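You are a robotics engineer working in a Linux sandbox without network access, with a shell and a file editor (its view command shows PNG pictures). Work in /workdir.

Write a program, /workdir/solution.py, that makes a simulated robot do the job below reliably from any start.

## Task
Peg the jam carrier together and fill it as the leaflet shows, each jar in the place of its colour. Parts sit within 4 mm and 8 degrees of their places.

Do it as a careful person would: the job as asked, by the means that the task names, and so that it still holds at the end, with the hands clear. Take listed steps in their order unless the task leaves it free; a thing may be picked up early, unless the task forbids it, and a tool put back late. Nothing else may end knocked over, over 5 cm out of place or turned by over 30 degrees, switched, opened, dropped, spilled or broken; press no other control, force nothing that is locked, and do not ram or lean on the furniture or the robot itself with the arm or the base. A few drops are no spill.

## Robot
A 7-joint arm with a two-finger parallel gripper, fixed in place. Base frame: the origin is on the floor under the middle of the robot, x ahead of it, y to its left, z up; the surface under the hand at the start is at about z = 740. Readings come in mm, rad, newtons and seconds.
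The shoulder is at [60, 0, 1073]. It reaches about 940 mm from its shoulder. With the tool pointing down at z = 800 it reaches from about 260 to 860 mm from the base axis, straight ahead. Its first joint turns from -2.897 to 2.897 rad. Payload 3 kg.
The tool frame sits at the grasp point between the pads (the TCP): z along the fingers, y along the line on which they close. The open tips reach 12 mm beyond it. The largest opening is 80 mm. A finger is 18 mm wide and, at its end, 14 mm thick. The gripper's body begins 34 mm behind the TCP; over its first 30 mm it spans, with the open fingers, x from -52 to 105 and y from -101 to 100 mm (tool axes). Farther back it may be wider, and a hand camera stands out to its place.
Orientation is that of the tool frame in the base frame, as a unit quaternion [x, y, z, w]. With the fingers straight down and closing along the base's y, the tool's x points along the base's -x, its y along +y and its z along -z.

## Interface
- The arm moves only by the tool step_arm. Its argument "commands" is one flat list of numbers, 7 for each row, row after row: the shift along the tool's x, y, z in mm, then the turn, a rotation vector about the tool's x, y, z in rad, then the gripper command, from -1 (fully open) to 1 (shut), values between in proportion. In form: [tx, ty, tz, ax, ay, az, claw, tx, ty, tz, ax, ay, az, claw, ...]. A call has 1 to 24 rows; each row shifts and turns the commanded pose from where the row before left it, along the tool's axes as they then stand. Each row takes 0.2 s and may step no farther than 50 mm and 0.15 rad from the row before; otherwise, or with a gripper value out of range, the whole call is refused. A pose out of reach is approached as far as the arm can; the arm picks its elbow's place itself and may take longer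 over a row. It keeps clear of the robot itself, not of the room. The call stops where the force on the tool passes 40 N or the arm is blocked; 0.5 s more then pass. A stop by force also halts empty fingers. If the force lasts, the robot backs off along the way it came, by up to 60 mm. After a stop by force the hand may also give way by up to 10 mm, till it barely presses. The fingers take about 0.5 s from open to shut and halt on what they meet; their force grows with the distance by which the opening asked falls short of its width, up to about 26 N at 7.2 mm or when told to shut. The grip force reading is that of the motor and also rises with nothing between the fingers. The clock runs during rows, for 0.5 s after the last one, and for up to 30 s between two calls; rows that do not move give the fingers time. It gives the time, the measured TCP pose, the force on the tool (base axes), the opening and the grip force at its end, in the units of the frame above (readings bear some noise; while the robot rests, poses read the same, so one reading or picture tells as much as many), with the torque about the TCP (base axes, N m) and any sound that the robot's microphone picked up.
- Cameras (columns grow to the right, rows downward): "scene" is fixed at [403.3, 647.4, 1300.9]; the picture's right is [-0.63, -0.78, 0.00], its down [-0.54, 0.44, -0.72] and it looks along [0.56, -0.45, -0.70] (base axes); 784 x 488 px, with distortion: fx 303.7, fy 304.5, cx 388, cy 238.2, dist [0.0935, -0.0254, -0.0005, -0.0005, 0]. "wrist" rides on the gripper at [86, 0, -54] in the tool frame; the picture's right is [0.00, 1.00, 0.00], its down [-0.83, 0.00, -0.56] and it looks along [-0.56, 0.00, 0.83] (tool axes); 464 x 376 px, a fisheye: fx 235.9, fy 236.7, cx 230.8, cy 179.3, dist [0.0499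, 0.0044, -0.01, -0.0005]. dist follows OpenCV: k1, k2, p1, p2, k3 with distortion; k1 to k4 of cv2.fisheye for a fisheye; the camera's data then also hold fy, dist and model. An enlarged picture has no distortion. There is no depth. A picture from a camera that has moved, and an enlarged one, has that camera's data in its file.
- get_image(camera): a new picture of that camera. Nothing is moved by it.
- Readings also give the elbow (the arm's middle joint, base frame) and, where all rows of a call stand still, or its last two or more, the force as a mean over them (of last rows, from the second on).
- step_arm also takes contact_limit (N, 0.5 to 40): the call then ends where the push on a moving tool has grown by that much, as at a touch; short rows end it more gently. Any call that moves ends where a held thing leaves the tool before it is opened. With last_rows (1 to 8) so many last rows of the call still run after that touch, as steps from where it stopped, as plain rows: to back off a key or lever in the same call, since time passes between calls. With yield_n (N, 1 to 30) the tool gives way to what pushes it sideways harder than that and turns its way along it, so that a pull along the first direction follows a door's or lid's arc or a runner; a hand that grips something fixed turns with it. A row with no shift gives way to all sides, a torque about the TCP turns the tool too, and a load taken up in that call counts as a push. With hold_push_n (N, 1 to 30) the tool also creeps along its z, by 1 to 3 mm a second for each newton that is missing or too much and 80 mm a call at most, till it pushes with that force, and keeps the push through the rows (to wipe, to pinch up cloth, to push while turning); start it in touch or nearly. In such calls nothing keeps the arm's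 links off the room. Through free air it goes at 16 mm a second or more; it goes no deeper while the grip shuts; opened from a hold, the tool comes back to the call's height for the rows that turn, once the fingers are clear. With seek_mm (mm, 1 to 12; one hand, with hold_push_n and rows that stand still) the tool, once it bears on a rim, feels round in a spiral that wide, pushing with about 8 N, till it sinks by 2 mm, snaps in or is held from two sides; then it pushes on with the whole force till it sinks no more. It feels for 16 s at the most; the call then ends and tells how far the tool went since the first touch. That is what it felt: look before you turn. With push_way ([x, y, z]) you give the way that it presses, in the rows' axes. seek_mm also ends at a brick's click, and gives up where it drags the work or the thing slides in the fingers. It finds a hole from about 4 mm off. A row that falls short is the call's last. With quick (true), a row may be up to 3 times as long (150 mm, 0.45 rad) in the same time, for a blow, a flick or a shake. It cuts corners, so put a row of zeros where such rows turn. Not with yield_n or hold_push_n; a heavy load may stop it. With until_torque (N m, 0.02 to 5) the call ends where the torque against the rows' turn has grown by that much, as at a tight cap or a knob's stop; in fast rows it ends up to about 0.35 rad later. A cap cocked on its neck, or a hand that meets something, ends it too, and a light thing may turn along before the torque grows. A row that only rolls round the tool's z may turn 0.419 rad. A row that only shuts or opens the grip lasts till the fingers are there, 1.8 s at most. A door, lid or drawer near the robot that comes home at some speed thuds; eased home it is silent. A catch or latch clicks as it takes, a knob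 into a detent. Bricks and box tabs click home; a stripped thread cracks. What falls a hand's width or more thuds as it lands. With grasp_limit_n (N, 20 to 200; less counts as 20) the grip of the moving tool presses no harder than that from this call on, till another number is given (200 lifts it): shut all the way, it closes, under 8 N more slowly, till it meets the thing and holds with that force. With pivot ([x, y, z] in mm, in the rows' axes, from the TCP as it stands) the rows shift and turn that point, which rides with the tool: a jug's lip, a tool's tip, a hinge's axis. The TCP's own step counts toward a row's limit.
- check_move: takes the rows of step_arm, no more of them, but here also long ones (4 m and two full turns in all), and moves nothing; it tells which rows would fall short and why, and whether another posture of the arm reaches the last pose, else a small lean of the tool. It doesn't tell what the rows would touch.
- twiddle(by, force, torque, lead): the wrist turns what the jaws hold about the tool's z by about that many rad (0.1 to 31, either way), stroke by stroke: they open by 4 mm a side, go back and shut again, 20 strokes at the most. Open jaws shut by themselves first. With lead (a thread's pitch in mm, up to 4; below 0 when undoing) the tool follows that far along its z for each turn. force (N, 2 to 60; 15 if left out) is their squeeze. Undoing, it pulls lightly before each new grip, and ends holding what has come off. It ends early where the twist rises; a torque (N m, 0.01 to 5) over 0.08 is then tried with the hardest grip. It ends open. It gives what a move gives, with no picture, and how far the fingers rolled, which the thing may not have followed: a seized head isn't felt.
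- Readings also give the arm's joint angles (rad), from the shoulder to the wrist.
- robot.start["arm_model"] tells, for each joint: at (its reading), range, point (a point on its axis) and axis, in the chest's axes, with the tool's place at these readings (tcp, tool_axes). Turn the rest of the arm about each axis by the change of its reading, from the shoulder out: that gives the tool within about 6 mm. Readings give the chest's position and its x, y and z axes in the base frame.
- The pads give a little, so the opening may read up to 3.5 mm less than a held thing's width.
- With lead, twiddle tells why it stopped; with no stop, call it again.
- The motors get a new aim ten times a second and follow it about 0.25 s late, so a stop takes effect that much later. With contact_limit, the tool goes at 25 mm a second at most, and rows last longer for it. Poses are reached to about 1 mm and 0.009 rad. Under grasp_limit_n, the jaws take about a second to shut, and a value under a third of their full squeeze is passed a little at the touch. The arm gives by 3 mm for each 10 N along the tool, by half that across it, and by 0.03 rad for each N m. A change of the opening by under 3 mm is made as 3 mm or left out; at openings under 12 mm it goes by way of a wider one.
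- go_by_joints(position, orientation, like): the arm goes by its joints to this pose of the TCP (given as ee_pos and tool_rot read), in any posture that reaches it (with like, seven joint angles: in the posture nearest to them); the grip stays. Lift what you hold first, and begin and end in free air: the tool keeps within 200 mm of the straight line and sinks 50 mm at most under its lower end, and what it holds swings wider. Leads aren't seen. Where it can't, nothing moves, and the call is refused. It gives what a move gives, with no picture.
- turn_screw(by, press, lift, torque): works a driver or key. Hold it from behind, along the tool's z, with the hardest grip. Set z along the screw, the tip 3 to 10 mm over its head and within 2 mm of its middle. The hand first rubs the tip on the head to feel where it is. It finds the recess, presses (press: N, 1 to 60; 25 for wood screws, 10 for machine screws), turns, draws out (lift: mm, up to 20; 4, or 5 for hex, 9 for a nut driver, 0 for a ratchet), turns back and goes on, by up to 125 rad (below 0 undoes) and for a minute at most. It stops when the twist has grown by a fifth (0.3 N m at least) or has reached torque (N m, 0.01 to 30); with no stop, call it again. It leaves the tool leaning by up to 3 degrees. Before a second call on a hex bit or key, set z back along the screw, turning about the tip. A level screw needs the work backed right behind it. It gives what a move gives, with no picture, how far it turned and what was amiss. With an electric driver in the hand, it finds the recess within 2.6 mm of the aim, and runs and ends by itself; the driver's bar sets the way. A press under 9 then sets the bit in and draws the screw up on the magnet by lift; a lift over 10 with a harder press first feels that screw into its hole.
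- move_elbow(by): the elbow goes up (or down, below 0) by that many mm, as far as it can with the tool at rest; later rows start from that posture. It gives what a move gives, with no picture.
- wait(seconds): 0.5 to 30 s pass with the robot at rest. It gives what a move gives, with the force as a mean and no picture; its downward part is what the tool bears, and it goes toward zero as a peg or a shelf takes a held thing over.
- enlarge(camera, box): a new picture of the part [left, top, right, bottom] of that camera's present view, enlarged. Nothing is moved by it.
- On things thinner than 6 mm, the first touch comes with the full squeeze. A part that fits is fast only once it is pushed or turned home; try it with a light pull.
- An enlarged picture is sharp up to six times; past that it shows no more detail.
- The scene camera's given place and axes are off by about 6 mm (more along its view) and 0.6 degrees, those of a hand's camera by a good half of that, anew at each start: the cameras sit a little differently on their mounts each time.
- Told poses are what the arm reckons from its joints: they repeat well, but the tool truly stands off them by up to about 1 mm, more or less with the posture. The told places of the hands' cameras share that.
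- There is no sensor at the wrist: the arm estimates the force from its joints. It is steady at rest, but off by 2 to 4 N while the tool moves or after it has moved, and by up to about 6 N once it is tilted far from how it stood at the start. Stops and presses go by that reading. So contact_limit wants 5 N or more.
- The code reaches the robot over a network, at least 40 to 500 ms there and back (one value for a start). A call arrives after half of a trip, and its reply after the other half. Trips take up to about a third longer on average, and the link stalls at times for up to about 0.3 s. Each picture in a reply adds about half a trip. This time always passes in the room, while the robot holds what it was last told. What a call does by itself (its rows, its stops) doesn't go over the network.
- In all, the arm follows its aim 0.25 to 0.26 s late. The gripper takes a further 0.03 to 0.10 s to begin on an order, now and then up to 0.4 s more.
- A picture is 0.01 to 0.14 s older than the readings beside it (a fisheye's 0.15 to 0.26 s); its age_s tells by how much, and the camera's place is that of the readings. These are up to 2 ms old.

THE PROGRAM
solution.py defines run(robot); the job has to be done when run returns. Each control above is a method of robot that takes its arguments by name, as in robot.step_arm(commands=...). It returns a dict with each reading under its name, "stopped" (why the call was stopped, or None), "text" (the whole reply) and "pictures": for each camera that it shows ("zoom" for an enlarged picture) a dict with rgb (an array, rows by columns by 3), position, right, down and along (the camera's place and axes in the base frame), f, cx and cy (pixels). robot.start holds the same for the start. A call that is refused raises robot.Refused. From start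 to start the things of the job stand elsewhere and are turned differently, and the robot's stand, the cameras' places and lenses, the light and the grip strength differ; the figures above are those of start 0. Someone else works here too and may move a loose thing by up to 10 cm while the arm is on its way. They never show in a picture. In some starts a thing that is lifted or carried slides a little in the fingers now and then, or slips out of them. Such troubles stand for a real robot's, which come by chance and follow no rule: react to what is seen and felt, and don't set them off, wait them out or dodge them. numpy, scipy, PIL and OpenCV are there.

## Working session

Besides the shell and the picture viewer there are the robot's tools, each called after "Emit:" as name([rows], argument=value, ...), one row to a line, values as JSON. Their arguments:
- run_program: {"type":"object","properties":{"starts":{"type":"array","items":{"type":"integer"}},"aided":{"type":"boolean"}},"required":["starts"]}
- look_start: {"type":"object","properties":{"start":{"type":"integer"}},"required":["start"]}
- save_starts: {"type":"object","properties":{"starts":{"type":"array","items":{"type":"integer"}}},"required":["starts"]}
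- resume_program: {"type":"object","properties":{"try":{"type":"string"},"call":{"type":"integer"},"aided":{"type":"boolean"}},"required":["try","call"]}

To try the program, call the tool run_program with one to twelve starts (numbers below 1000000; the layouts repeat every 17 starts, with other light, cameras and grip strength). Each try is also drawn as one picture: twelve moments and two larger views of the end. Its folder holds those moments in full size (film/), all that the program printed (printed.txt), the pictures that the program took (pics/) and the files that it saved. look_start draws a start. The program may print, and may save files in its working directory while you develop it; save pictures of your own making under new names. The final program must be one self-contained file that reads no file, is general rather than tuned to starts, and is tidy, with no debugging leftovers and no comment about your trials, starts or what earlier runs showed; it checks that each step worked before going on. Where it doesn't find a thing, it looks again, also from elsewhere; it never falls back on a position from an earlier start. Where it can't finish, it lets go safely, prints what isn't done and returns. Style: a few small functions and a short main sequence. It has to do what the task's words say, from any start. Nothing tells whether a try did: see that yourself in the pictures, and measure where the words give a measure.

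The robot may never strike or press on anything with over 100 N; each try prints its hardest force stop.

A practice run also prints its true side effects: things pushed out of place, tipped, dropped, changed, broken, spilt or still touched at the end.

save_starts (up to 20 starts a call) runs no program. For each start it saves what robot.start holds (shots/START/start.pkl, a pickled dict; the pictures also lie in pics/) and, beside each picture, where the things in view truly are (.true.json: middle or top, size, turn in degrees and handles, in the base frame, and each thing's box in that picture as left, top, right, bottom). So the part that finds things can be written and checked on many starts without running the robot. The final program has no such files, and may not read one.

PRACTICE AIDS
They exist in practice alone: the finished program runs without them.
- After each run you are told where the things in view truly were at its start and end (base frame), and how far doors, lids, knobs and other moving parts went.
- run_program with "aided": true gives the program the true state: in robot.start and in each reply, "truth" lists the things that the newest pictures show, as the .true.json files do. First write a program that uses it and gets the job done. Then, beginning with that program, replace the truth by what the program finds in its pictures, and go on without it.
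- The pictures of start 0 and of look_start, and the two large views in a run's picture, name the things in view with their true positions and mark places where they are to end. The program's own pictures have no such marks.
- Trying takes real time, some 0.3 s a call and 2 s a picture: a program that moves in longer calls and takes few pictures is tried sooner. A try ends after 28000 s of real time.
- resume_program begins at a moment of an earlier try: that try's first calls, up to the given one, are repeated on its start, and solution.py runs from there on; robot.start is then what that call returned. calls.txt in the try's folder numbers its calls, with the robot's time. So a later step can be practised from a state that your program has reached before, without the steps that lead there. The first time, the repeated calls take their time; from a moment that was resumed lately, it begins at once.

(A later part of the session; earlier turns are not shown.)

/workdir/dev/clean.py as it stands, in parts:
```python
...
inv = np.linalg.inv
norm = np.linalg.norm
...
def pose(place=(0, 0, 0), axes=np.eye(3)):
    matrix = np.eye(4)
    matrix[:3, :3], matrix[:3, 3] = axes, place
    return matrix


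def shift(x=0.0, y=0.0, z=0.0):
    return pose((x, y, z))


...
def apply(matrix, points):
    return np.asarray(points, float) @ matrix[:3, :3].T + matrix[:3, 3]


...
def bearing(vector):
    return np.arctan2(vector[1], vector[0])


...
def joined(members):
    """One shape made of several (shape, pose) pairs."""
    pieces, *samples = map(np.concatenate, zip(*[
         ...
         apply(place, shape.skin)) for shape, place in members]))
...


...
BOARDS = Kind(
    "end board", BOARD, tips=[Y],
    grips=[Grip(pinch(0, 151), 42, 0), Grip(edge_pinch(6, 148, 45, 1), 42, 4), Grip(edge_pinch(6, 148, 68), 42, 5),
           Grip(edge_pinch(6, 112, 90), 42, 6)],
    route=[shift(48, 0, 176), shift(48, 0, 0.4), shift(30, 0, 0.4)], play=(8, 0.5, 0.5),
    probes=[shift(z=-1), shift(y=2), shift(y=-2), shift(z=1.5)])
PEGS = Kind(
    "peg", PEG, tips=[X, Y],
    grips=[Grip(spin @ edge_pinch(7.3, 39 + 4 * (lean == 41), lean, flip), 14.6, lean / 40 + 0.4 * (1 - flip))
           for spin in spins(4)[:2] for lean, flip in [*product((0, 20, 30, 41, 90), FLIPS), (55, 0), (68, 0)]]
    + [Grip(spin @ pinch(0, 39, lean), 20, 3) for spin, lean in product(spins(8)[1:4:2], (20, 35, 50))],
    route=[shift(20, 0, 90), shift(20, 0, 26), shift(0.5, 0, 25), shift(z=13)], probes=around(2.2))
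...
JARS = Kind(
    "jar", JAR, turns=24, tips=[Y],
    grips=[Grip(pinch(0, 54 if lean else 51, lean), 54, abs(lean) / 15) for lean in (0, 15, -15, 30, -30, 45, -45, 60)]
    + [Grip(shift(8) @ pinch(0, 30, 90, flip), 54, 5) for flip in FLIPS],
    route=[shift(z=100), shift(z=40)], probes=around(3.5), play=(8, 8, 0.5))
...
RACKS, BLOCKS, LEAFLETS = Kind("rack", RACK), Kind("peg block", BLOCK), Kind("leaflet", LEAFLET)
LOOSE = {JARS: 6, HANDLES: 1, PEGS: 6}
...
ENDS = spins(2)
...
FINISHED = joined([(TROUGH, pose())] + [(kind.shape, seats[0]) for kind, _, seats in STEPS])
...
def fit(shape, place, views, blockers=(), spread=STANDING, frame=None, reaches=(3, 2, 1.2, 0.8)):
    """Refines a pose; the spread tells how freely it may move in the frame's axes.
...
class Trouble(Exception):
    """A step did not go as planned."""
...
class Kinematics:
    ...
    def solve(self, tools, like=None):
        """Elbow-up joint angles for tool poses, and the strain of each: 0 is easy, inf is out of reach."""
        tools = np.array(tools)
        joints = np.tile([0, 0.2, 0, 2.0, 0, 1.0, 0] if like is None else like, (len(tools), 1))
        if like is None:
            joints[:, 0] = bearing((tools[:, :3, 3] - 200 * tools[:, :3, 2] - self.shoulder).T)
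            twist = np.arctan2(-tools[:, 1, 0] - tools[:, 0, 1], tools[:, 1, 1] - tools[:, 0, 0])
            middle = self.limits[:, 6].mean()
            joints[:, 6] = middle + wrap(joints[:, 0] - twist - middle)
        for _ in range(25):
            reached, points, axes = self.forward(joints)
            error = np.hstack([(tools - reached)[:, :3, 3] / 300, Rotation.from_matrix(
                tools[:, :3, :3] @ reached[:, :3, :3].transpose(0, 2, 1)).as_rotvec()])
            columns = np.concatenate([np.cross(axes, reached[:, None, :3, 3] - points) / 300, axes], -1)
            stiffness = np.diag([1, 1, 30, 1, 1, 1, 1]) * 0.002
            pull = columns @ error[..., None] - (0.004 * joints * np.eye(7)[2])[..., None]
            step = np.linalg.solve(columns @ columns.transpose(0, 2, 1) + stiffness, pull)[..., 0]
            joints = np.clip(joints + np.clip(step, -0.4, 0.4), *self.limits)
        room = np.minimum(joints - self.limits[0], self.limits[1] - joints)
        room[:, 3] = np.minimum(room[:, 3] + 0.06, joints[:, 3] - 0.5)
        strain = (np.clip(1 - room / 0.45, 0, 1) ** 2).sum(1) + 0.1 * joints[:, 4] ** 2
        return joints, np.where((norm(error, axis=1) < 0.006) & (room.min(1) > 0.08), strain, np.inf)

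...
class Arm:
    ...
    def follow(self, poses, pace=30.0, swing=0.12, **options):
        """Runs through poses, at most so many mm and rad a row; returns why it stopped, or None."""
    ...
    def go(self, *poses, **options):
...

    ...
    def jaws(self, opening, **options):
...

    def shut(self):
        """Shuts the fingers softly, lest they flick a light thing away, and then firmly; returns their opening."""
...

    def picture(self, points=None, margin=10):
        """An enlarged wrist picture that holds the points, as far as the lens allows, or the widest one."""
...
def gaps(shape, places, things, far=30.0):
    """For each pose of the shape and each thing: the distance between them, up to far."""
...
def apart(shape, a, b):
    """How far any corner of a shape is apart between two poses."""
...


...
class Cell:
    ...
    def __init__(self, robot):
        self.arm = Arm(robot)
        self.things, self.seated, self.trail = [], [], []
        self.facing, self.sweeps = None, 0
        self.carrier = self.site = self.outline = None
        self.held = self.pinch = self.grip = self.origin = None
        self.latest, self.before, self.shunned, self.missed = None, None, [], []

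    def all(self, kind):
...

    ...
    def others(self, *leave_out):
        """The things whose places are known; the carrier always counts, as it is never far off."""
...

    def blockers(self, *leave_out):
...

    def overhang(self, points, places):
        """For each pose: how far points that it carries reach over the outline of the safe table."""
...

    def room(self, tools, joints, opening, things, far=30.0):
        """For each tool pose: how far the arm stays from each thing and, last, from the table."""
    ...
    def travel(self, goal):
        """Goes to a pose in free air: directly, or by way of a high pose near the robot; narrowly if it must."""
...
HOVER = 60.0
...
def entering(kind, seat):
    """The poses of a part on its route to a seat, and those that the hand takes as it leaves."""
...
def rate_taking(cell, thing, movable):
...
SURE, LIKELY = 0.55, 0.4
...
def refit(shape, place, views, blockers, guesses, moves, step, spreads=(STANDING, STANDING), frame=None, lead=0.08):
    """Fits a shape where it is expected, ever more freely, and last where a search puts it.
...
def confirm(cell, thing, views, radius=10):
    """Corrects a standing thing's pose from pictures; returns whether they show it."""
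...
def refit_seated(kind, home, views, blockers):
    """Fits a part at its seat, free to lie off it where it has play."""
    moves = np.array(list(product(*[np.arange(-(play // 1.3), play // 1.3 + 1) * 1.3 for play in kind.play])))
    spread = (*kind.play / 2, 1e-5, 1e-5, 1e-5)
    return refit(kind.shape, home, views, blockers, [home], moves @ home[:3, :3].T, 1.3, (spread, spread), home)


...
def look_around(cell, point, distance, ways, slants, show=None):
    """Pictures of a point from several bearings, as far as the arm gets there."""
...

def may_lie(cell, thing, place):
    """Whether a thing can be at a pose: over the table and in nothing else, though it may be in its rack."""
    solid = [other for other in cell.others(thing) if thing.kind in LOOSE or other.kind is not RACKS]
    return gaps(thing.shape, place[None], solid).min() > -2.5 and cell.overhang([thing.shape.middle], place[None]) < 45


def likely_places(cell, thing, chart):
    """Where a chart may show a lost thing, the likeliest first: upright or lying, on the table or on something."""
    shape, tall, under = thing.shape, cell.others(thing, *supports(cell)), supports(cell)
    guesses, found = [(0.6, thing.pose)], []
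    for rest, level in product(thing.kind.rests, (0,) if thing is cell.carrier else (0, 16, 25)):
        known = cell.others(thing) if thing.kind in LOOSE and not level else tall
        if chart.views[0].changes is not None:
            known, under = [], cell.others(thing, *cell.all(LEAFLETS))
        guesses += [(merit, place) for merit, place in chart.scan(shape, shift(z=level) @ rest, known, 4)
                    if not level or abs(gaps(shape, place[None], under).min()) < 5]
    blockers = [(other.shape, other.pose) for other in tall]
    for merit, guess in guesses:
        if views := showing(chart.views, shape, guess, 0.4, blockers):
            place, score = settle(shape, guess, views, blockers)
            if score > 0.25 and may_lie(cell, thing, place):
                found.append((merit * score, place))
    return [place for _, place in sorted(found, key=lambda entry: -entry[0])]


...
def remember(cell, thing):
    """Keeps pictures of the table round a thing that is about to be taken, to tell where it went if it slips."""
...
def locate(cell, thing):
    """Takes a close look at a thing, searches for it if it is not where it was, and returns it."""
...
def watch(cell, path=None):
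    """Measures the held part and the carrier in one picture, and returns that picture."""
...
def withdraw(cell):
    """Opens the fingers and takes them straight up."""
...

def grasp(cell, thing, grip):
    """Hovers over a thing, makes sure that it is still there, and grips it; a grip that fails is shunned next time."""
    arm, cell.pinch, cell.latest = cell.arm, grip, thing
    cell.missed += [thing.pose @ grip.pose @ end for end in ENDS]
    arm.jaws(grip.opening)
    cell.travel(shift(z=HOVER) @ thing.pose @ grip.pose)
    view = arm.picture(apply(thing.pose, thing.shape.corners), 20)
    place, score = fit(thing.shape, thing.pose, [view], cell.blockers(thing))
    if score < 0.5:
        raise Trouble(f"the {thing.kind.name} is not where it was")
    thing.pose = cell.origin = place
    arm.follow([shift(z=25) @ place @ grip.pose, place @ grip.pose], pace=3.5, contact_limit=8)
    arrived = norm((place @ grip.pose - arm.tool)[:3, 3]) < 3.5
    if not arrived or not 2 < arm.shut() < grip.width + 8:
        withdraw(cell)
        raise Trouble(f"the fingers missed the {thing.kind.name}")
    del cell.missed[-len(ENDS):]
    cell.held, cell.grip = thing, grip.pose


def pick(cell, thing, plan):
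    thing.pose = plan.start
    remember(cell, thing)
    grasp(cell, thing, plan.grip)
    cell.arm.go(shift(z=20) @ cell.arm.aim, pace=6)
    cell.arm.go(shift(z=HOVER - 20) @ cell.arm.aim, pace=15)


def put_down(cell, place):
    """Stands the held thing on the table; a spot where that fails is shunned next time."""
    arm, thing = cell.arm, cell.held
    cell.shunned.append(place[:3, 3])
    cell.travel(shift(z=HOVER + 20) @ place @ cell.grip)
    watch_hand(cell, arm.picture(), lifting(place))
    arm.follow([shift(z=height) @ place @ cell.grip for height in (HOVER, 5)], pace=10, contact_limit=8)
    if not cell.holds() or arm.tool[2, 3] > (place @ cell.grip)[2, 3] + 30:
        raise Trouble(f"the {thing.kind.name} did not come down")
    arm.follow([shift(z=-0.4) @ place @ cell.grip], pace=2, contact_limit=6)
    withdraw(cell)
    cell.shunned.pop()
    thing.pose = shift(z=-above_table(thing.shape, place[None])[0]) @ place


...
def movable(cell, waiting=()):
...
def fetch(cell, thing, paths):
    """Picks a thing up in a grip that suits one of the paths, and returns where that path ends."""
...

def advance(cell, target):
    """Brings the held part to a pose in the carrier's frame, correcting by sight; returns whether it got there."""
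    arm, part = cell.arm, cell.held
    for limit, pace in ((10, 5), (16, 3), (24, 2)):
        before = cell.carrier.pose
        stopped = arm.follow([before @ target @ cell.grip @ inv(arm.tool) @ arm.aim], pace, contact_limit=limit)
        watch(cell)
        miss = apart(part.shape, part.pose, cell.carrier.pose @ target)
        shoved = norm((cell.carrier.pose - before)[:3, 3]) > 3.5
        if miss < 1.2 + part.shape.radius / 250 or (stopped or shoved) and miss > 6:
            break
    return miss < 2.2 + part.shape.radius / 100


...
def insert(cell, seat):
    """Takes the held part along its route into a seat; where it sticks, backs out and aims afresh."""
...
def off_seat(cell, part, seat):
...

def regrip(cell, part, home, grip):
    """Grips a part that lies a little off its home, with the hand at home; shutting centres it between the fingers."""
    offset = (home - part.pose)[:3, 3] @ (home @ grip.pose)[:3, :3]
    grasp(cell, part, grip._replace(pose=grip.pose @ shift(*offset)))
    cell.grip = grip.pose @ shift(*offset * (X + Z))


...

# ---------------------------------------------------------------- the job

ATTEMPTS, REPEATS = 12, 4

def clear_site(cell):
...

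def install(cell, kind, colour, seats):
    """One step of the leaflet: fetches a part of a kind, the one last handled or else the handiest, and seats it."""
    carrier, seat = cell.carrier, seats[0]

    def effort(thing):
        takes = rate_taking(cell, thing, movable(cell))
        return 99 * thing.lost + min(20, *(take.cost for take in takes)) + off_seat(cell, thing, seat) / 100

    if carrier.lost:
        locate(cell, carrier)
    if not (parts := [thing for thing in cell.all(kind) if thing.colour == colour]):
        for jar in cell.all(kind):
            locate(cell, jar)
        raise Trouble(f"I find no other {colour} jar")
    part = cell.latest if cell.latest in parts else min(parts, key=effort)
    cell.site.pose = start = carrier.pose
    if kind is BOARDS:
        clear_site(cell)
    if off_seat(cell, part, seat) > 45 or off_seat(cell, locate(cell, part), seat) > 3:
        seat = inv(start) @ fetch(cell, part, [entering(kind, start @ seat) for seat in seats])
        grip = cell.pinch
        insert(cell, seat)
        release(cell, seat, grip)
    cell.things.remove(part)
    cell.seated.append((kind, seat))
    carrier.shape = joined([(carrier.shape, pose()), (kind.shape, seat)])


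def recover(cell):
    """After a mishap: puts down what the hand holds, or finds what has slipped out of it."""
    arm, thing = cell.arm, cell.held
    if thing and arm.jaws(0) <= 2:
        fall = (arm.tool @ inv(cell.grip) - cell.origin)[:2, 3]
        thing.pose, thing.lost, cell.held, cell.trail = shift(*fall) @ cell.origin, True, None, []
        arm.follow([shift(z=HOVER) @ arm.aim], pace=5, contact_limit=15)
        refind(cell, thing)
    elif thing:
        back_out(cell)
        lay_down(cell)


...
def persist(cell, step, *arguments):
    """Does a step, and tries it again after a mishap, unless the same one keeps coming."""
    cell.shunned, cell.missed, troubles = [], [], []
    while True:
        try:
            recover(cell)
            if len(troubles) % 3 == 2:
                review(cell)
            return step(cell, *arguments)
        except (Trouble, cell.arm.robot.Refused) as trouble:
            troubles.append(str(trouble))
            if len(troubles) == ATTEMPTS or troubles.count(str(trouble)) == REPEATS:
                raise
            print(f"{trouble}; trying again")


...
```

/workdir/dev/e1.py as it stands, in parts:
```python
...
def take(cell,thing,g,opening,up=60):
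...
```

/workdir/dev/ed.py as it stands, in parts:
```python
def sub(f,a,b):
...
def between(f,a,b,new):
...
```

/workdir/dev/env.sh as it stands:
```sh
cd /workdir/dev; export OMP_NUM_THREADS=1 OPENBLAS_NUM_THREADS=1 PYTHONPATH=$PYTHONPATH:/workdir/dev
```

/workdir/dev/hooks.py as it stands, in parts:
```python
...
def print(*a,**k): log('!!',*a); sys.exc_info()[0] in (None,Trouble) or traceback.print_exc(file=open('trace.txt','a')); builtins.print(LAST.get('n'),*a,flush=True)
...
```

```bash
cd /workdir/dev; . ./env.sh; cat > /tmp/e.py <<'E'
from ed import *
f='p3_arm.py'
sub(f,'''"""Elbow-up joint angles for tool poses, and the strain of each: 0 is easy, inf is out of reach."""''','''"""Elbow-up joint angles for tool poses, and the strain of each: 0 is easy, inf is out of reach.

        Solved afresh, for planning, they stay farther from the joints' limits than when solved from a posture.
        """''')
sub(f,'''        return joints, np.where((norm(error, axis=1) < 0.006) & (room.min(1) > 0.08), strain, np.inf)''','''        reachable = (norm(error, axis=1) < 0.006) & (room.min(1) > (0.09 if like is None else 0.02))
        return joints, np.where(reachable, strain, np.inf)''')
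f='p4_cell.py'
sub(f,'''        self.latest, self.before, self.shunned, self.missed = None, None, [], []''','''        self.latest = self.before = None
        self.shunned, self.missed, self.tried = [], [], []''')
f='p7_look.py'
sub(f,'''"""Fits a part at its seat, free to lie off it where it has play."""''','''"""Fits a part at its seat, free to lie off it where it has play, though not to sink below it."""''')
sub(f,'''    spread = (*kind.play / 2, 1e-5, 1e-5, 1e-5)
    return refit(kind.shape, home, views, blockers, [home], moves @ home[:3, :3].T, 1.3, (spread, spread), home)
''','''    moves, spread = moves[moves[:, 2] >= 0] @ home[:3, :3].T, (*kind.play / 2, 1e-5, 1e-5, 1e-5)
    place, score = refit(kind.shape, home, views, blockers, [home], moves, 1.3, (spread, spread), home)
    return shift(z=max(0, home[2, 3] - place[2, 3])) @ place, score
''')
between(f,'def may_lie(','def likely_places(','''def may_lie(cell, thing, place):
    """Whether a thing can be at a pose: over the table, in nothing but its rack, and no drawing on the leaflet."""
    solid = [other for other in cell.others(thing) if thing.kind in LOOSE or other.kind is not RACKS]
    least = [2 if thing.kind is PEGS and other.kind is LEAFLETS else -2.5 for other in solid]
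    inside = (gaps(thing.shape, place[None], solid) < least).any()
    return not inside and cell.overhang([thing.shape.middle], place[None]) < 45


''')
f='p8_main.py'
between(f,'def grasp(cell','def put_down(','''def grasp(cell, thing, grip):
    """Hovers over a thing, makes sure that it is still there, and grips it; a grip that misses is shunned next time."""
    arm, cell.latest = cell.arm, thing
    arm.jaws(grip.opening)
    cell.travel(shift(z=HOVER) @ thing.pose @ grip.pose)
    view = arm.picture(apply(thing.pose, thing.shape.corners), 20)
    place, score = fit(thing.shape, thing.pose, [view], cell.blockers(thing))
    if score < 0.5:
        raise Trouble(f"the {thing.kind.name} is not where it was")
    thing.pose = cell.origin = place
    arm.follow([shift(z=25) @ place @ grip.pose, place @ grip.pose], pace=3.5, contact_limit=8)
    arrived = norm((place @ grip.pose - arm.tool)[:3, 3]) < 3.5
    if not arrived or not 2 < arm.shut() < grip.width + 8:
        cell.missed += [place @ grip.pose @ end for end in ENDS]
        withdraw(cell)
        raise Trouble(f"the fingers missed the {thing.kind.name}")
    cell.held, cell.grip = thing, grip.pose


def pick(cell, thing, plan):
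    thing.pose, cell.pinch = plan.start, plan.grip
    cell.tried = [place @ plan.grip.pose for place in (plan.start, plan.end)]
    remember(cell, thing)
    grasp(cell, thing, plan.grip)
    cell.arm.go(shift(z=20) @ cell.arm.aim, pace=6)
    cell.arm.go(shift(z=HOVER - 20) @ cell.arm.aim, pace=15)


''')
between(f,'def regrip(cell','# ---------------------------------------------------------------- the job','''def see_seated(cell, part, seat, views):
    """Corrects the pose of a part that pictures show at its seat; returns whether they do."""
    place, score = refit_seated(part.kind, cell.carrier.pose @ seat, views, cell.blockers(part))
    if score > SURE:
        part.pose, part.lost = place, False
    return score > SURE


def check_seat(cell, part, seat):
    """Looks at a seat from three sides, searches for its part if it is not there, and returns how far off that is."""
    carrier = cell.carrier
    middle = apply(carrier.pose @ seat, part.shape.middle)
    views = look_around(cell, middle, 300, bearing(carrier.middle - middle) + np.array([0, 1.1, -1.1]), (35, 25, 45),
                        apply(carrier.pose, FINISHED.corners))
    if not (views and confirm(cell, carrier, views) and see_seated(cell, part, seat, views)):
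        locate(cell, part)
    return off_seat(cell, part, seat)


def ease_home(cell, part, seat, grip):
    """Grips a part that lies a little off its seat, with the hand where it belongs, and moves the part home."""
    home = cell.carrier.pose @ seat
    offset = (home - part.pose)[:3, 3] @ (home @ grip.pose)[:3, :3]
    grasp(cell, part, grip._replace(pose=grip.pose @ shift(*offset)))
    cell.grip, cell.trail = grip.pose @ shift(*offset * (X + Z)), [seat @ way for way in part.kind.route[:-1]]
    advance(cell, seat)


def release(cell, seat, grip):
    """Lets go of a part and checks that it stays in its seat; if it has shifted a little, eases it home."""
    part = cell.held
    for tolerance in (2.0, 2.4, 2.8, 2.8) if part.kind is JARS else (2.8,) * 4:
        if not cell.held:
            ease_home(cell, part, seat, grip)
        withdraw(cell)
        if not see_seated(cell, part, seat, [watch(cell)]) and check_seat(cell, part, seat) > NEAR:
            break
        if off_seat(cell, part, seat) < tolerance:
            return
    raise Trouble(f"the {part.kind.name} does not stay in its place")


''')
sub(f,'''def advance(cell, target):''','''NEAR = 9.0  # a part that is no farther off its seat is in it, though not home


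def advance(cell, target):''')
sub(f,'ATTEMPTS, REPEATS = 12, 4','ATTEMPTS, REPEATS = 14, 5')
between(f,'def install(cell','def recover(','''def next_part(cell, kind, colour, seat):
    """The part to fetch for a seat: the one last handled, or else the handiest."""
    def effort(thing):
        takes = rate_taking(cell, thing, movable(cell))
        return 99 * thing.lost + min(20, *(take.cost for take in takes)) + off_seat(cell, thing, seat) / 100

    if not (parts := [thing for thing in cell.all(kind) if thing.colour == colour]):
        for jar in cell.all(kind):
            locate(cell, jar)
        raise Trouble(f"I find no other {colour} jar")
    return cell.latest if cell.latest in parts else min(parts, key=effort)


def install(cell, kind, colour, seats):
    """One step of the leaflet: fetches a part, unless an earlier attempt left it in its seat, and seats it."""
    carrier = locate(cell, cell.carrier) if cell.carrier.lost else cell.carrier
    part, cell.site.pose = next_part(cell, kind, colour, seats[0]), carrier.pose
    if kind is BOARDS:
        clear_site(cell)
    seat = min(seats, key=lambda seat: apart(kind.shape, part.pose, carrier.pose @ seat))
    if part is not cell.latest or off_seat(cell, part, seat) > 45 or check_seat(cell, part, seat) > NEAR:
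        start = carrier.pose
        seat = inv(start) @ fetch(cell, part, [entering(kind, start @ seat) for seat in seats])
        grip = cell.pinch
        insert(cell, seat)
        release(cell, seat, grip)
    elif off_seat(cell, part, seat) > 3:
        ease_home(cell, part, seat, cell.pinch)
        release(cell, seat, cell.pinch)
    cell.things.remove(part)
    cell.seated.append((kind, seat))
    carrier.shape = joined([(carrier.shape, pose()), (kind.shape, seat)])


''')
sub(f,'''    """Does a step, and tries it again after a mishap, unless the same one keeps coming."""
    cell.shunned, cell.missed, troubles = [], [], []
''','''    """Does a step, and tries it again after a mishap: in another grip if that comes twice, and not for ever."""
    cell.shunned, cell.missed, cell.tried, troubles = [], [], [], []
''')
sub(f,'''                raise
            print(''','''                raise
            if troubles.count(str(trouble)) > 1:
                cell.missed += cell.tried
            print(''')
E
python3 /tmp/e.py && sh build.sh && cp clean.py ../solution.py && python3 lint.py; cat x_drop*.py 2>/dev/null | head -5; cat drop2.py | head -40; grep -n "== STEP 17\|== STEP 13" ../runs/045_start7[02]/log.txt
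```

```text
unused ['run']
long survey 27
edges {'eye'}
1891 lines 0

# ---- DEV ONLY: topples jars and pegs near where they stood
LAST['cap']=2700
STEPS[:]=[s for s in STEPS if s[0] is JARS][::2]+[s for s in STEPS if s[0] is PEGS][:2]+[s for s in STEPS if s[0] is JARS][1::2]
_PICK=pick
def pick(cell,thing,plan):
    r=LAST.setdefault('rng',np.random.default_rng(int(abs(cell.carrier.pose[0,3])*1000)))
    _PICK(cell,thing,plan); arm=cell.arm
    if getattr(thing,'fell',0) or thing.kind not in (JARS,PEGS) or LAST['n']==0: return
    things=cell.others(thing); o=cell.origin; mid=apply(o,thing.shape.middle)
    for _ in range(80):
        a=r.uniform(0,6.28); P=shift(*mid)@shift(*r.normal(0,30,2))@turn(heading(a)*rad(r.uniform(48,60)))@shift(*-mid)@o
        P=shift(z=r.uniform(6,25)-above_table(thing.shape,P[None])[0])@P
        g=cell.pinch._replace(gape=20)
        if gaps(thing.shape,P[None],things).min()>4 and rate(cell,[g],[[shift(z=70)@P,shift(z=30)@P,P]],things)[0].cost<4: break
    else: return
    thing.fell=1; cell.travel(shift(z=70)@P@cell.grip); arm.lower(P@cell.grip)
    log('DROP',thing.kind.name,'at',f1(apply(P,thing.shape.middle)),'call',NC[0])
    arm.jaws(g.opening); arm.follow([shift(z=70)@arm.aim],pace=10,contact_limit=15); arm.jaws(0); raise Trouble('DEV DROP')
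_P2=persist
def persist(cell,step,*a):
    try: return _P2(cell,step,*a)
    except Trouble as t:
        print('GAVE UP:',t); let_go(cell); cell.held=None; cell.trail=[]
        if cell.latest in cell.things and cell.latest is not cell.carrier: cell.latest.kind=Kind('junk',cell.latest.shape); KINDS['junk']=cell.latest.kind
REPEATS=2
def inspect(cell): return []
../runs/045_start70/log.txt:184:== STEP 13 jar call 652 real 1476 clock 1048
../runs/045_start72/log.txt:194:== STEP 13 jar call 672 real 1403 clock 1039
../runs/045_start72/log.txt:248:== STEP 17 peg call 855 real 1802 clock 1339
```

```bash
cd /workdir/dev; . ./env.sh; cmp clean.py ../solution.py && echo same; wc -l clean.py; cat p8_main.py
```

```text
same
1890 clean.py


# ---------------------------------------------------------------- taking and putting down

def withdraw(cell):
    """Opens the fingers and takes them straight up."""
    arm = cell.arm
    if cell.held:
        cell.held.pose, cell.held = arm.tool @ inv(cell.grip), None
    cell.trail = []
    arm.jaws(cell.pinch.opening)
    arm.go(shift(z=20) @ arm.aim, pace=6)
    arm.go(shift(z=HOVER - 20) @ arm.aim)


def grasp(cell, thing, grip):
    """Hovers over a thing, makes sure that it is still there, and grips it; a grip that misses is shunned next time."""
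    arm, cell.latest = cell.arm, thing
    arm.jaws(grip.opening)
    cell.travel(shift(z=HOVER) @ thing.pose @ grip.pose)
    view = arm.picture(apply(thing.pose, thing.shape.corners), 20)
    place, score = fit(thing.shape, thing.pose, [view], cell.blockers(thing))
    if score < 0.5:
        raise Trouble(f"the {thing.kind.name} is not where it was")
    thing.pose = cell.origin = place
    arm.follow([shift(z=25) @ place @ grip.pose, place @ grip.pose], pace=3.5, contact_limit=8)
    arrived = norm((place @ grip.pose - arm.tool)[:3, 3]) < 3.5
    if not arrived or not 2 < arm.shut() < grip.width + 8:
        cell.missed += [place @ grip.pose @ end for end in ENDS]
        withdraw(cell)
        raise Trouble(f"the fingers missed the {thing.kind.name}")
    cell.held, cell.grip = thing, grip.pose


def pick(cell, thing, plan):
    thing.pose, cell.pinch = plan.start, plan.grip
    cell.tried = [place @ plan.grip.pose for place in (plan.start, plan.end)]
    remember(cell, thing)
    grasp(cell, thing, plan.grip)
    cell.arm.go(shift(z=20) @ cell.arm.aim, pace=6)
    cell.arm.go(shift(z=HOVER - 20) @ cell.arm.aim, pace=15)


def put_down(cell, place):
    """Stands the held thing on the table; a spot where that fails is shunned next time."""
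    arm, thing = cell.arm, cell.held
    cell.shunned.append(place[:3, 3])
    cell.travel(shift(z=HOVER + 20) @ place @ cell.grip)
    watch_hand(cell, arm.picture(), lifting(place))
    arm.follow([shift(z=height) @ place @ cell.grip for height in (HOVER, 5)], pace=10, contact_limit=8)
    if not cell.holds() or arm.tool[2, 3] > (place @ cell.grip)[2, 3] + 30:
        raise Trouble(f"the {thing.kind.name} did not come down")
    arm.follow([shift(z=-0.4) @ place @ cell.grip], pace=2, contact_limit=6)
    withdraw(cell)
    cell.shunned.pop()
    thing.pose = shift(z=-above_table(thing.shape, place[None])[0]) @ place


def topple(cell, handle):
    """Strokes a handle that lies on its edge over onto its face, with the shut fingers."""
    arm, face = cell.arm, on_table(*handle.middle[:2], bearing(handle.pose[:3, 0]))
    face = min((face @ end for end in ENDS), key=lambda end: norm(rotvec(inv(arm.aim) @ end @ DOWN)))
    arm.jaws(0)
    arm.lower(face @ shift(0, -26, 60) @ DOWN)
    arm.go(face @ shift(0, -26, 25) @ DOWN, face @ shift(0, -20, 25) @ DOWN, face @ shift(0, -2, 33) @ DOWN,
           face @ shift(0, -2, 40) @ DOWN, pace=4, contact_limit=10)
    arm.go(shift(z=HOVER) @ arm.aim)
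    handle.pose = face @ shift(y=17)


def movable(cell, waiting=()):
    return [thing for thing in cell.things if thing.kind in LOOSE and thing not in waiting]


def lay_down(cell):
    """Puts the held thing on a free spot: in one of its rests or, failing that, as it hangs from the hand."""
    thing, hanging = cell.held, DOWN @ inv(cell.pinch.pose)
    hanging = shift(z=max(14, -apply(hanging, thing.shape.corners)[:, 2].min())) @ hanging
    plan = plan_aside(cell, thing, [cell.pinch], [Option(0, None, [])], rests=[*thing.kind.rests, hanging])
    if not plan:
        raise Trouble(f"there is no room to put the {thing.kind.name} down")
    put_down(cell, plan.end)


def set_aside(cell, thing, waiting=(), onward=None):
    """Puts a thing on a free spot, or first does so with a thing that is in the way of that."""
    cell.shunned += [other.middle for other in (thing, *waiting) if waiting]
    loose = movable(cell, waiting)
    plan = plan_aside(cell, thing, thing.kind.grips, rate_taking(cell, thing, loose), onward)
    if not plan and (grips := makeshift_grips(thing)):
        takes = rate(cell, grips, [lifting(thing.pose)], cell.others(thing), loose)
        plan = plan_aside(cell, thing, grips, takes, onward)
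    if not plan:
        raise Trouble(f"I find no way to take the {thing.kind.name}")
    if plan.in_way:
        return set_aside(cell, locate(cell, plan.in_way[0]), (*waiting, thing))
    pick(cell, thing, plan)
    put_down(cell, plan.end)
    if thing.kind is HANDLES and thing.pose[2, 2] < 0.5:
        topple(cell, thing)


def fetch(cell, thing, paths):
    """Picks a thing up in a grip that suits one of the paths, and returns where that path ends."""
    kind = thing.kind
    for _ in range(8):
        locate(cell, thing)
        puts = rate(cell, kind.grips, paths, cell.others(thing), movable(cell))
        plan = cheapest(kind.grips, rate_taking(cell, thing, movable(cell)), puts)
        if min(put.cost for put in puts) == np.inf:
            raise Trouble(f"the hand cannot get to the place of the {kind.name}")
        if plan.cost == np.inf:
            set_aside(cell, thing, onward=puts)
        elif plan.in_way:
            set_aside(cell, locate(cell, plan.in_way[0]), (thing,))
        else:
            pick(cell, thing, plan)
            return plan.end
    raise Trouble(f"I cannot get at the {kind.name}")


# ---------------------------------------------------------------- fitting parts in

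NEAR = 9.0  # a part that is no farther off its seat is in it, though not home


def advance(cell, target):
    """Brings the held part to a pose in the carrier's frame, correcting by sight; returns whether it got there."""
    arm, part = cell.arm, cell.held
    for limit, pace in ((10, 5), (16, 3), (24, 2)):
        before = cell.carrier.pose
        stopped = arm.follow([before @ target @ cell.grip @ inv(arm.tool) @ arm.aim], pace, contact_limit=limit)
        watch(cell)
        miss = apart(part.shape, part.pose, cell.carrier.pose @ target)
        shoved = norm((cell.carrier.pose - before)[:3, 3]) > 3.5
        if miss < 1.2 + part.shape.radius / 250 or (stopped or shoved) and miss > 6:
            break
    return miss < 2.2 + part.shape.radius / 100


def gives_way(cell):
    """Whether the carrier has been shoved or dragged too far off its site to go on."""
    return apart(TROUGH, cell.site.pose, cell.carrier.pose) > 45


def enter(cell, last, target):
    """One stage of the way in; where the part meets a rim, it feels round for the opening."""
    cell.trail.append(last)
    if advance(cell, target):
        return True
    for probe in cell.held.kind.probes:
        if gives_way(cell):
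            break
        ways = [cell.carrier.pose @ way @ cell.grip for way in (last, last @ probe)]
        cell.arm.follow(ways, pace=5, contact_limit=20)
        if advance(cell, target @ probe):
            cell.grip = probe @ cell.grip
            return True
    return False


def back_out(cell):
    """Takes the held part back out of the carrier, the way it came; lets go of one that is stuck."""
    cell.site.pose = cell.carrier.pose if cell.trail else cell.site.pose
    while cell.trail:
        if not advance(cell, cell.trail.pop()) and (gives_way(cell) or not cell.trail):
            if gaps(cell.held.shape, cell.held.pose[None], [cell.carrier])[0, 0] < 2:
                withdraw(cell)
                raise Trouble(f"the {cell.latest.kind.name} is stuck")


def insert(cell, seat):
    """Takes the held part along its route into a seat; where it sticks, backs out and aims afresh."""
    kind = cell.held.kind
    route = [seat @ way for way in kind.route]
    cell.travel(cell.carrier.pose @ route[0] @ cell.grip)
    for _ in range(2):
        watch(cell, entering(kind, cell.carrier.pose @ seat))
        cell.site.pose = cell.carrier.pose
        cell.arm.lower(cell.carrier.pose @ route[0] @ cell.grip)
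        if all(enter(cell, *stage) for stage in zip(route, route[1:])):
            return
        if gives_way(cell):
            raise Trouble(f"the carrier gives way to the {kind.name}")
        back_out(cell)
    raise Trouble(f"the {kind.name} did not go in")


def off_seat(cell, part, seat):
    return norm(part.middle - apply(cell.carrier.pose @ seat, part.shape.middle))


def see_seated(cell, part, seat, views):
    """Corrects the pose of a part that pictures show at its seat; returns whether they do."""
    place, score = refit_seated(part.kind, cell.carrier.pose @ seat, views, cell.blockers(part))
    if score > SURE:
        part.pose, part.lost = place, False
    return score > SURE


def check_seat(cell, part, seat):
    """Looks at a seat from three sides, searches for its part if it is not there, and returns how far off that is."""
    carrier = cell.carrier
    middle = apply(carrier.pose @ seat, part.shape.middle)
    views = look_around(cell, middle, 300, bearing(carrier.middle - middle) + np.array([0, 1.1, -1.1]), (35, 25, 45),
                        apply(carrier.pose, FINISHED.corners))
    if not (views and confirm(cell, carrier, views) and see_seated(cell, part, seat, views)):
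        locate(cell, part)
    return off_seat(cell, part, seat)


def ease_home(cell, part, seat, grip):
    """Grips a part that lies a little off its seat, with the hand where it belongs, and moves the part home."""
    home = cell.carrier.pose @ seat
    offset = (home - part.pose)[:3, 3] @ (home @ grip.pose)[:3, :3]
    grasp(cell, part, grip._replace(pose=grip.pose @ shift(*offset)))
    cell.grip, cell.trail = grip.pose @ shift(*offset * (X + Z)), [seat @ way for way in part.kind.route[:-1]]
    advance(cell, seat)


def release(cell, seat, grip):
    """Lets go of a part and checks that it stays in its seat; if it has shifted a little, eases it home."""
    part = cell.held
    for tolerance in (2.0, 2.4, 2.8, 2.8) if part.kind is JARS else (2.8,) * 4:
        if not cell.held:
            ease_home(cell, part, seat, grip)
        withdraw(cell)
        if not see_seated(cell, part, seat, [watch(cell)]) and check_seat(cell, part, seat) > NEAR:
            break
        if off_seat(cell, part, seat) < tolerance:
            return
    raise Trouble(f"the {part.kind.name} does not stay in its place")


# ---------------------------------------------------------------- the job

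ATTEMPTS, REPEATS = 14, 5


def clear_site(cell):
    while in_way := [thing for thing in movable(cell) if not thing.lost and obstructs(cell, thing)]:
        set_aside(cell, locate(cell, max(in_way, key=lambda thing: thing.shape.bounds[1, 2])))


def make_room(cell):
    """Clears a site on which the arm can work at both ends of the trough, and puts the trough there."""
    cell.site = cell.site or choose_site(cell)
    clear_site(cell)
    if apart(TROUGH, cell.carrier.pose, cell.site.pose) > 5:
        put_down(cell, fetch(cell, cell.carrier, [lifting(cell.site.pose)]))
        cell.site.pose = locate(cell, cell.carrier).pose


def next_part(cell, kind, colour, seat):
    """The part to fetch for a seat: the one last handled, or else the handiest."""
    def effort(thing):
        takes = rate_taking(cell, thing, movable(cell))
        return 99 * thing.lost + min(20, *(take.cost for take in takes)) + off_seat(cell, thing, seat) / 100

    if not (parts := [thing for thing in cell.all(kind) if thing.colour == colour]):
        for jar in cell.all(kind):
            locate(cell, jar)
        raise Trouble(f"I find no other {colour} jar")
    return cell.latest if cell.latest in parts else min(parts, key=effort)


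def install(cell, kind, colour, seats):
    """One step of the leaflet: fetches a part, unless an earlier attempt left it in its seat, and seats it."""
    carrier = locate(cell, cell.carrier) if cell.carrier.lost else cell.carrier
    part, cell.site.pose = next_part(cell, kind, colour, seats[0]), carrier.pose
    if kind is BOARDS:
        clear_site(cell)
    seat = min(seats, key=lambda seat: apart(kind.shape, part.pose, carrier.pose @ seat))
    if part is not cell.latest or off_seat(cell, part, seat) > 45 or check_seat(cell, part, seat) > NEAR:
        start = carrier.pose
        seat = inv(start) @ fetch(cell, part, [entering(kind, start @ seat) for seat in seats])
        grip = cell.pinch
        insert(cell, seat)
        release(cell, seat, grip)
    elif off_seat(cell, part, seat) > 3:
        ease_home(cell, part, seat, cell.pinch)
        release(cell, seat, cell.pinch)
    cell.things.remove(part)
    cell.seated.append((kind, seat))
    carrier.shape = joined([(carrier.shape, pose()), (kind.shape, seat)])


def recover(cell):
    """After a mishap: puts down what the hand holds, or finds what has slipped out of it."""
    arm, thing = cell.arm, cell.held
    if thing and arm.jaws(0) <= 2:
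        fall = (arm.tool @ inv(cell.grip) - cell.origin)[:2, 3]
        thing.pose, thing.lost, cell.held, cell.trail = shift(*fall) @ cell.origin, True, None, []
        arm.follow([shift(z=HOVER) @ arm.aim], pace=5, contact_limit=15)
        refind(cell, thing)
    elif thing:
        back_out(cell)
        lay_down(cell)


def review(cell):
    """Looks again at the carrier and at the loose things near the hand, in case one is not where it was."""
    near = [thing for thing in movable(cell) if norm((thing.middle - cell.arm.tool[:3, 3])[:2]) < 300]
    for thing in [cell.carrier] + [thing for thing in near if not thing.lost]:
        with suppress(Trouble):
            locate(cell, thing)


def persist(cell, step, *arguments):
    """Does a step, and tries it again after a mishap: in another grip if that comes twice, and not for ever."""
    cell.shunned, cell.missed, cell.tried, troubles = [], [], [], []
    while True:
        try:
            recover(cell)
            if len(troubles) % 3 == 2:
                review(cell)
            return step(cell, *arguments)
        except (Trouble, cell.arm.robot.Refused) as trouble:
            troubles.append(str(trouble))
            if len(troubles) == ATTEMPTS or troubles.count(str(trouble)) == REPEATS:
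                raise
            if troubles.count(str(trouble)) > 1:
                cell.missed += cell.tried
            print(f"{trouble}; trying again")


def inspect(cell):
    """A last look from both ends and from the front; returns the names of parts that are not in their seats."""
    carrier = cell.carrier
    views = look_around(cell, carrier.middle, 380, bearing(carrier.pose[:3, 0]) + rad([180, 0, 90]), (30, 20, 10),
                        apply(carrier.pose, carrier.shape.corners))
    if not views:
        raise Trouble("I cannot see the finished carrier")
    confirm(cell, carrier, views)
    parts, amiss = [(kind.shape, carrier.pose @ seat) for kind, seat in cell.seated], []
    for k, (kind, seat) in enumerate(cell.seated):
        blockers = [(TROUGH, carrier.pose)] + parts[:k] + parts[k + 1:]
        place, score = refit_seated(kind, carrier.pose @ seat, views, blockers)
        if score < LIKELY or off_seat(cell, Thing(kind, place), seat) > 4:
            amiss.append(kind.name)
    return amiss


def let_go(cell):
    """Puts a held thing down, on a free spot or else on what is under it, and lifts the hand clear."""
    arm = cell.arm
    with suppress(Trouble):
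        if cell.holds():
            recover(cell)
    if cell.holds():
        height = above_table(cell.held.shape, (arm.aim @ inv(cell.grip))[None])[0]
        arm.follow([shift(z=-height) @ arm.aim], pace=5, contact_limit=6)
        arm.jaws(cell.pinch.opening)
    arm.follow([shift(z=max(0, TABLE + 300 - arm.aim[2, 3])) @ arm.aim], contact_limit=15)


def run(robot):
    cell = Cell(robot)
    try:
        survey(cell)
        persist(cell, make_room)
        for step in leaflet_steps(jar_rows(cell)):
            persist(cell, install, *step)
        amiss = inspect(cell)
        print("Not seen in its place: " + ", ".join(amiss) if amiss else "The carrier is pegged together and filled.")
    except Exception as trouble:
        left = [f"{colour} {kind.name}".strip() for kind, colour, _ in STEPS[len(cell.seated):]]
        print(f"{trouble}. Not done: {', '.join(left) or 'the last check'}.")
    let_go(cell)
```

```bash
cd /workdir/dev; . ./env.sh; time timeout 500 python3 kin.py 18 2 2>&1 | tail -40
```

```text
2 ja0> tr2> | d569 a0 | en0 en0 pe3 pe13> ja0> pe3 pe2 pe2 sh0 sh0 lo0 ja1 ja4 ja1 ja5 ja1 ja0 ha0 pe5 pe1 28
real	0m29.101s
user	0m28.707s
sys	0m0.218s
```

```bash
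cd /workdir/dev; . ./env.sh; time timeout 550 python3 kin.py 18 0 1 3 4 5 6 7 8 9 10 2>&1 | tail -40; cp clean.py old/v046.py 2>/dev/null; ls old | tail -3
```

```text
0 pe13> | d532 a-11 | en0 en0 pe2 pe3 pe14> pe2 pe2 sh0 sh0 lo0 ja1 ja4 ja1 ja4 ja0 ja3> ja0 ha0 pe6 pe0 31
1 ja0> ja0> tr1> | d599 a6 | en0 en0 pe2 ja0> pe2 pe13> pe2 pe13> pe2 sh0 sh0 lo0 ja1 ja4 ja3 ja4 ja0 ja0 ha0 pe13> pe1 pe1 43
3 ja0> tr3> | d619 a0 | en0 en0 pe3 pe2 pe2 pe2 sh0 sh0 lo0 ja1 ja0> ja4 ja1 ja5 ja0 ja0 ha0 pe1 pe1 23
4 tr3> | d567 a-6 | en0 en0 ja0> pe2 ja0> pe2 pe2 pe2 sh0 sh0 lo0 ja1 ja5 ja1 ja4 ja0 ja0 ha2> ha0 pe1 pe0 25
5 ja0> ha0> tr1> | d544 a13 | en0 en0 pe3 pe0> pe2 pe15> pe2 pe2 sh0 sh0 lo0 ja1 ja4 ja1 ja5 ja0 ja0 ha0 pe1 pe1 34
6 ja0> ha0> tr0> | d568 a6 | en0 en0 pe2 pe2 pe2 pe2 sh0 sh0 lo0 ja1 ja4 ja1 ja5 ja0 ja0 ha0 pe3 pe1 23
7 ha0> | d537 a1 | en0 en0 ja0> pe2 ja0> pe3 pe2 pe2 sh0 sh0 lo0 ja1 ja4 ja1 ja5 ja0 ja0 ha0 pe1 pe10 24
8 pe13> ha9> tr1> | d502 a13 | en0 en0 ja0> pe3 pe5 pe2 pe2 sh0 sh0 lo0 ja1 ja4 ja1 ja5 ja0 ja0 ha6> ha0 pe1 pe1 30
9 | d478 a9 | en0 en0 pe2 pe13> pe3 pe1> pe2 pe2 sh0 sh0 lo0 ja1 ja4 ja1 ja5 ja0 ja0 ha0 pe1 pe26> pe1 26
10 tr2> | d534 a6 | en0 en0 pe3 pe13> pe2 pe2 pe2 sh0 sh0 lo0 ja1 ja4 ja1 ja5 ja0 ja1 ha1> ha0 pe1 pe1 25
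v043
v045
v046.py
real	4m45.409s
user	4m44.637s
sys	0m0.313s
```

```bash
cd /workdir/dev; rm old/v046.py; mkdir -p old/v046; cp p?_*.py clean.py old/v046/; cp clean.py ../solution.py
```

```text
(no output)
```

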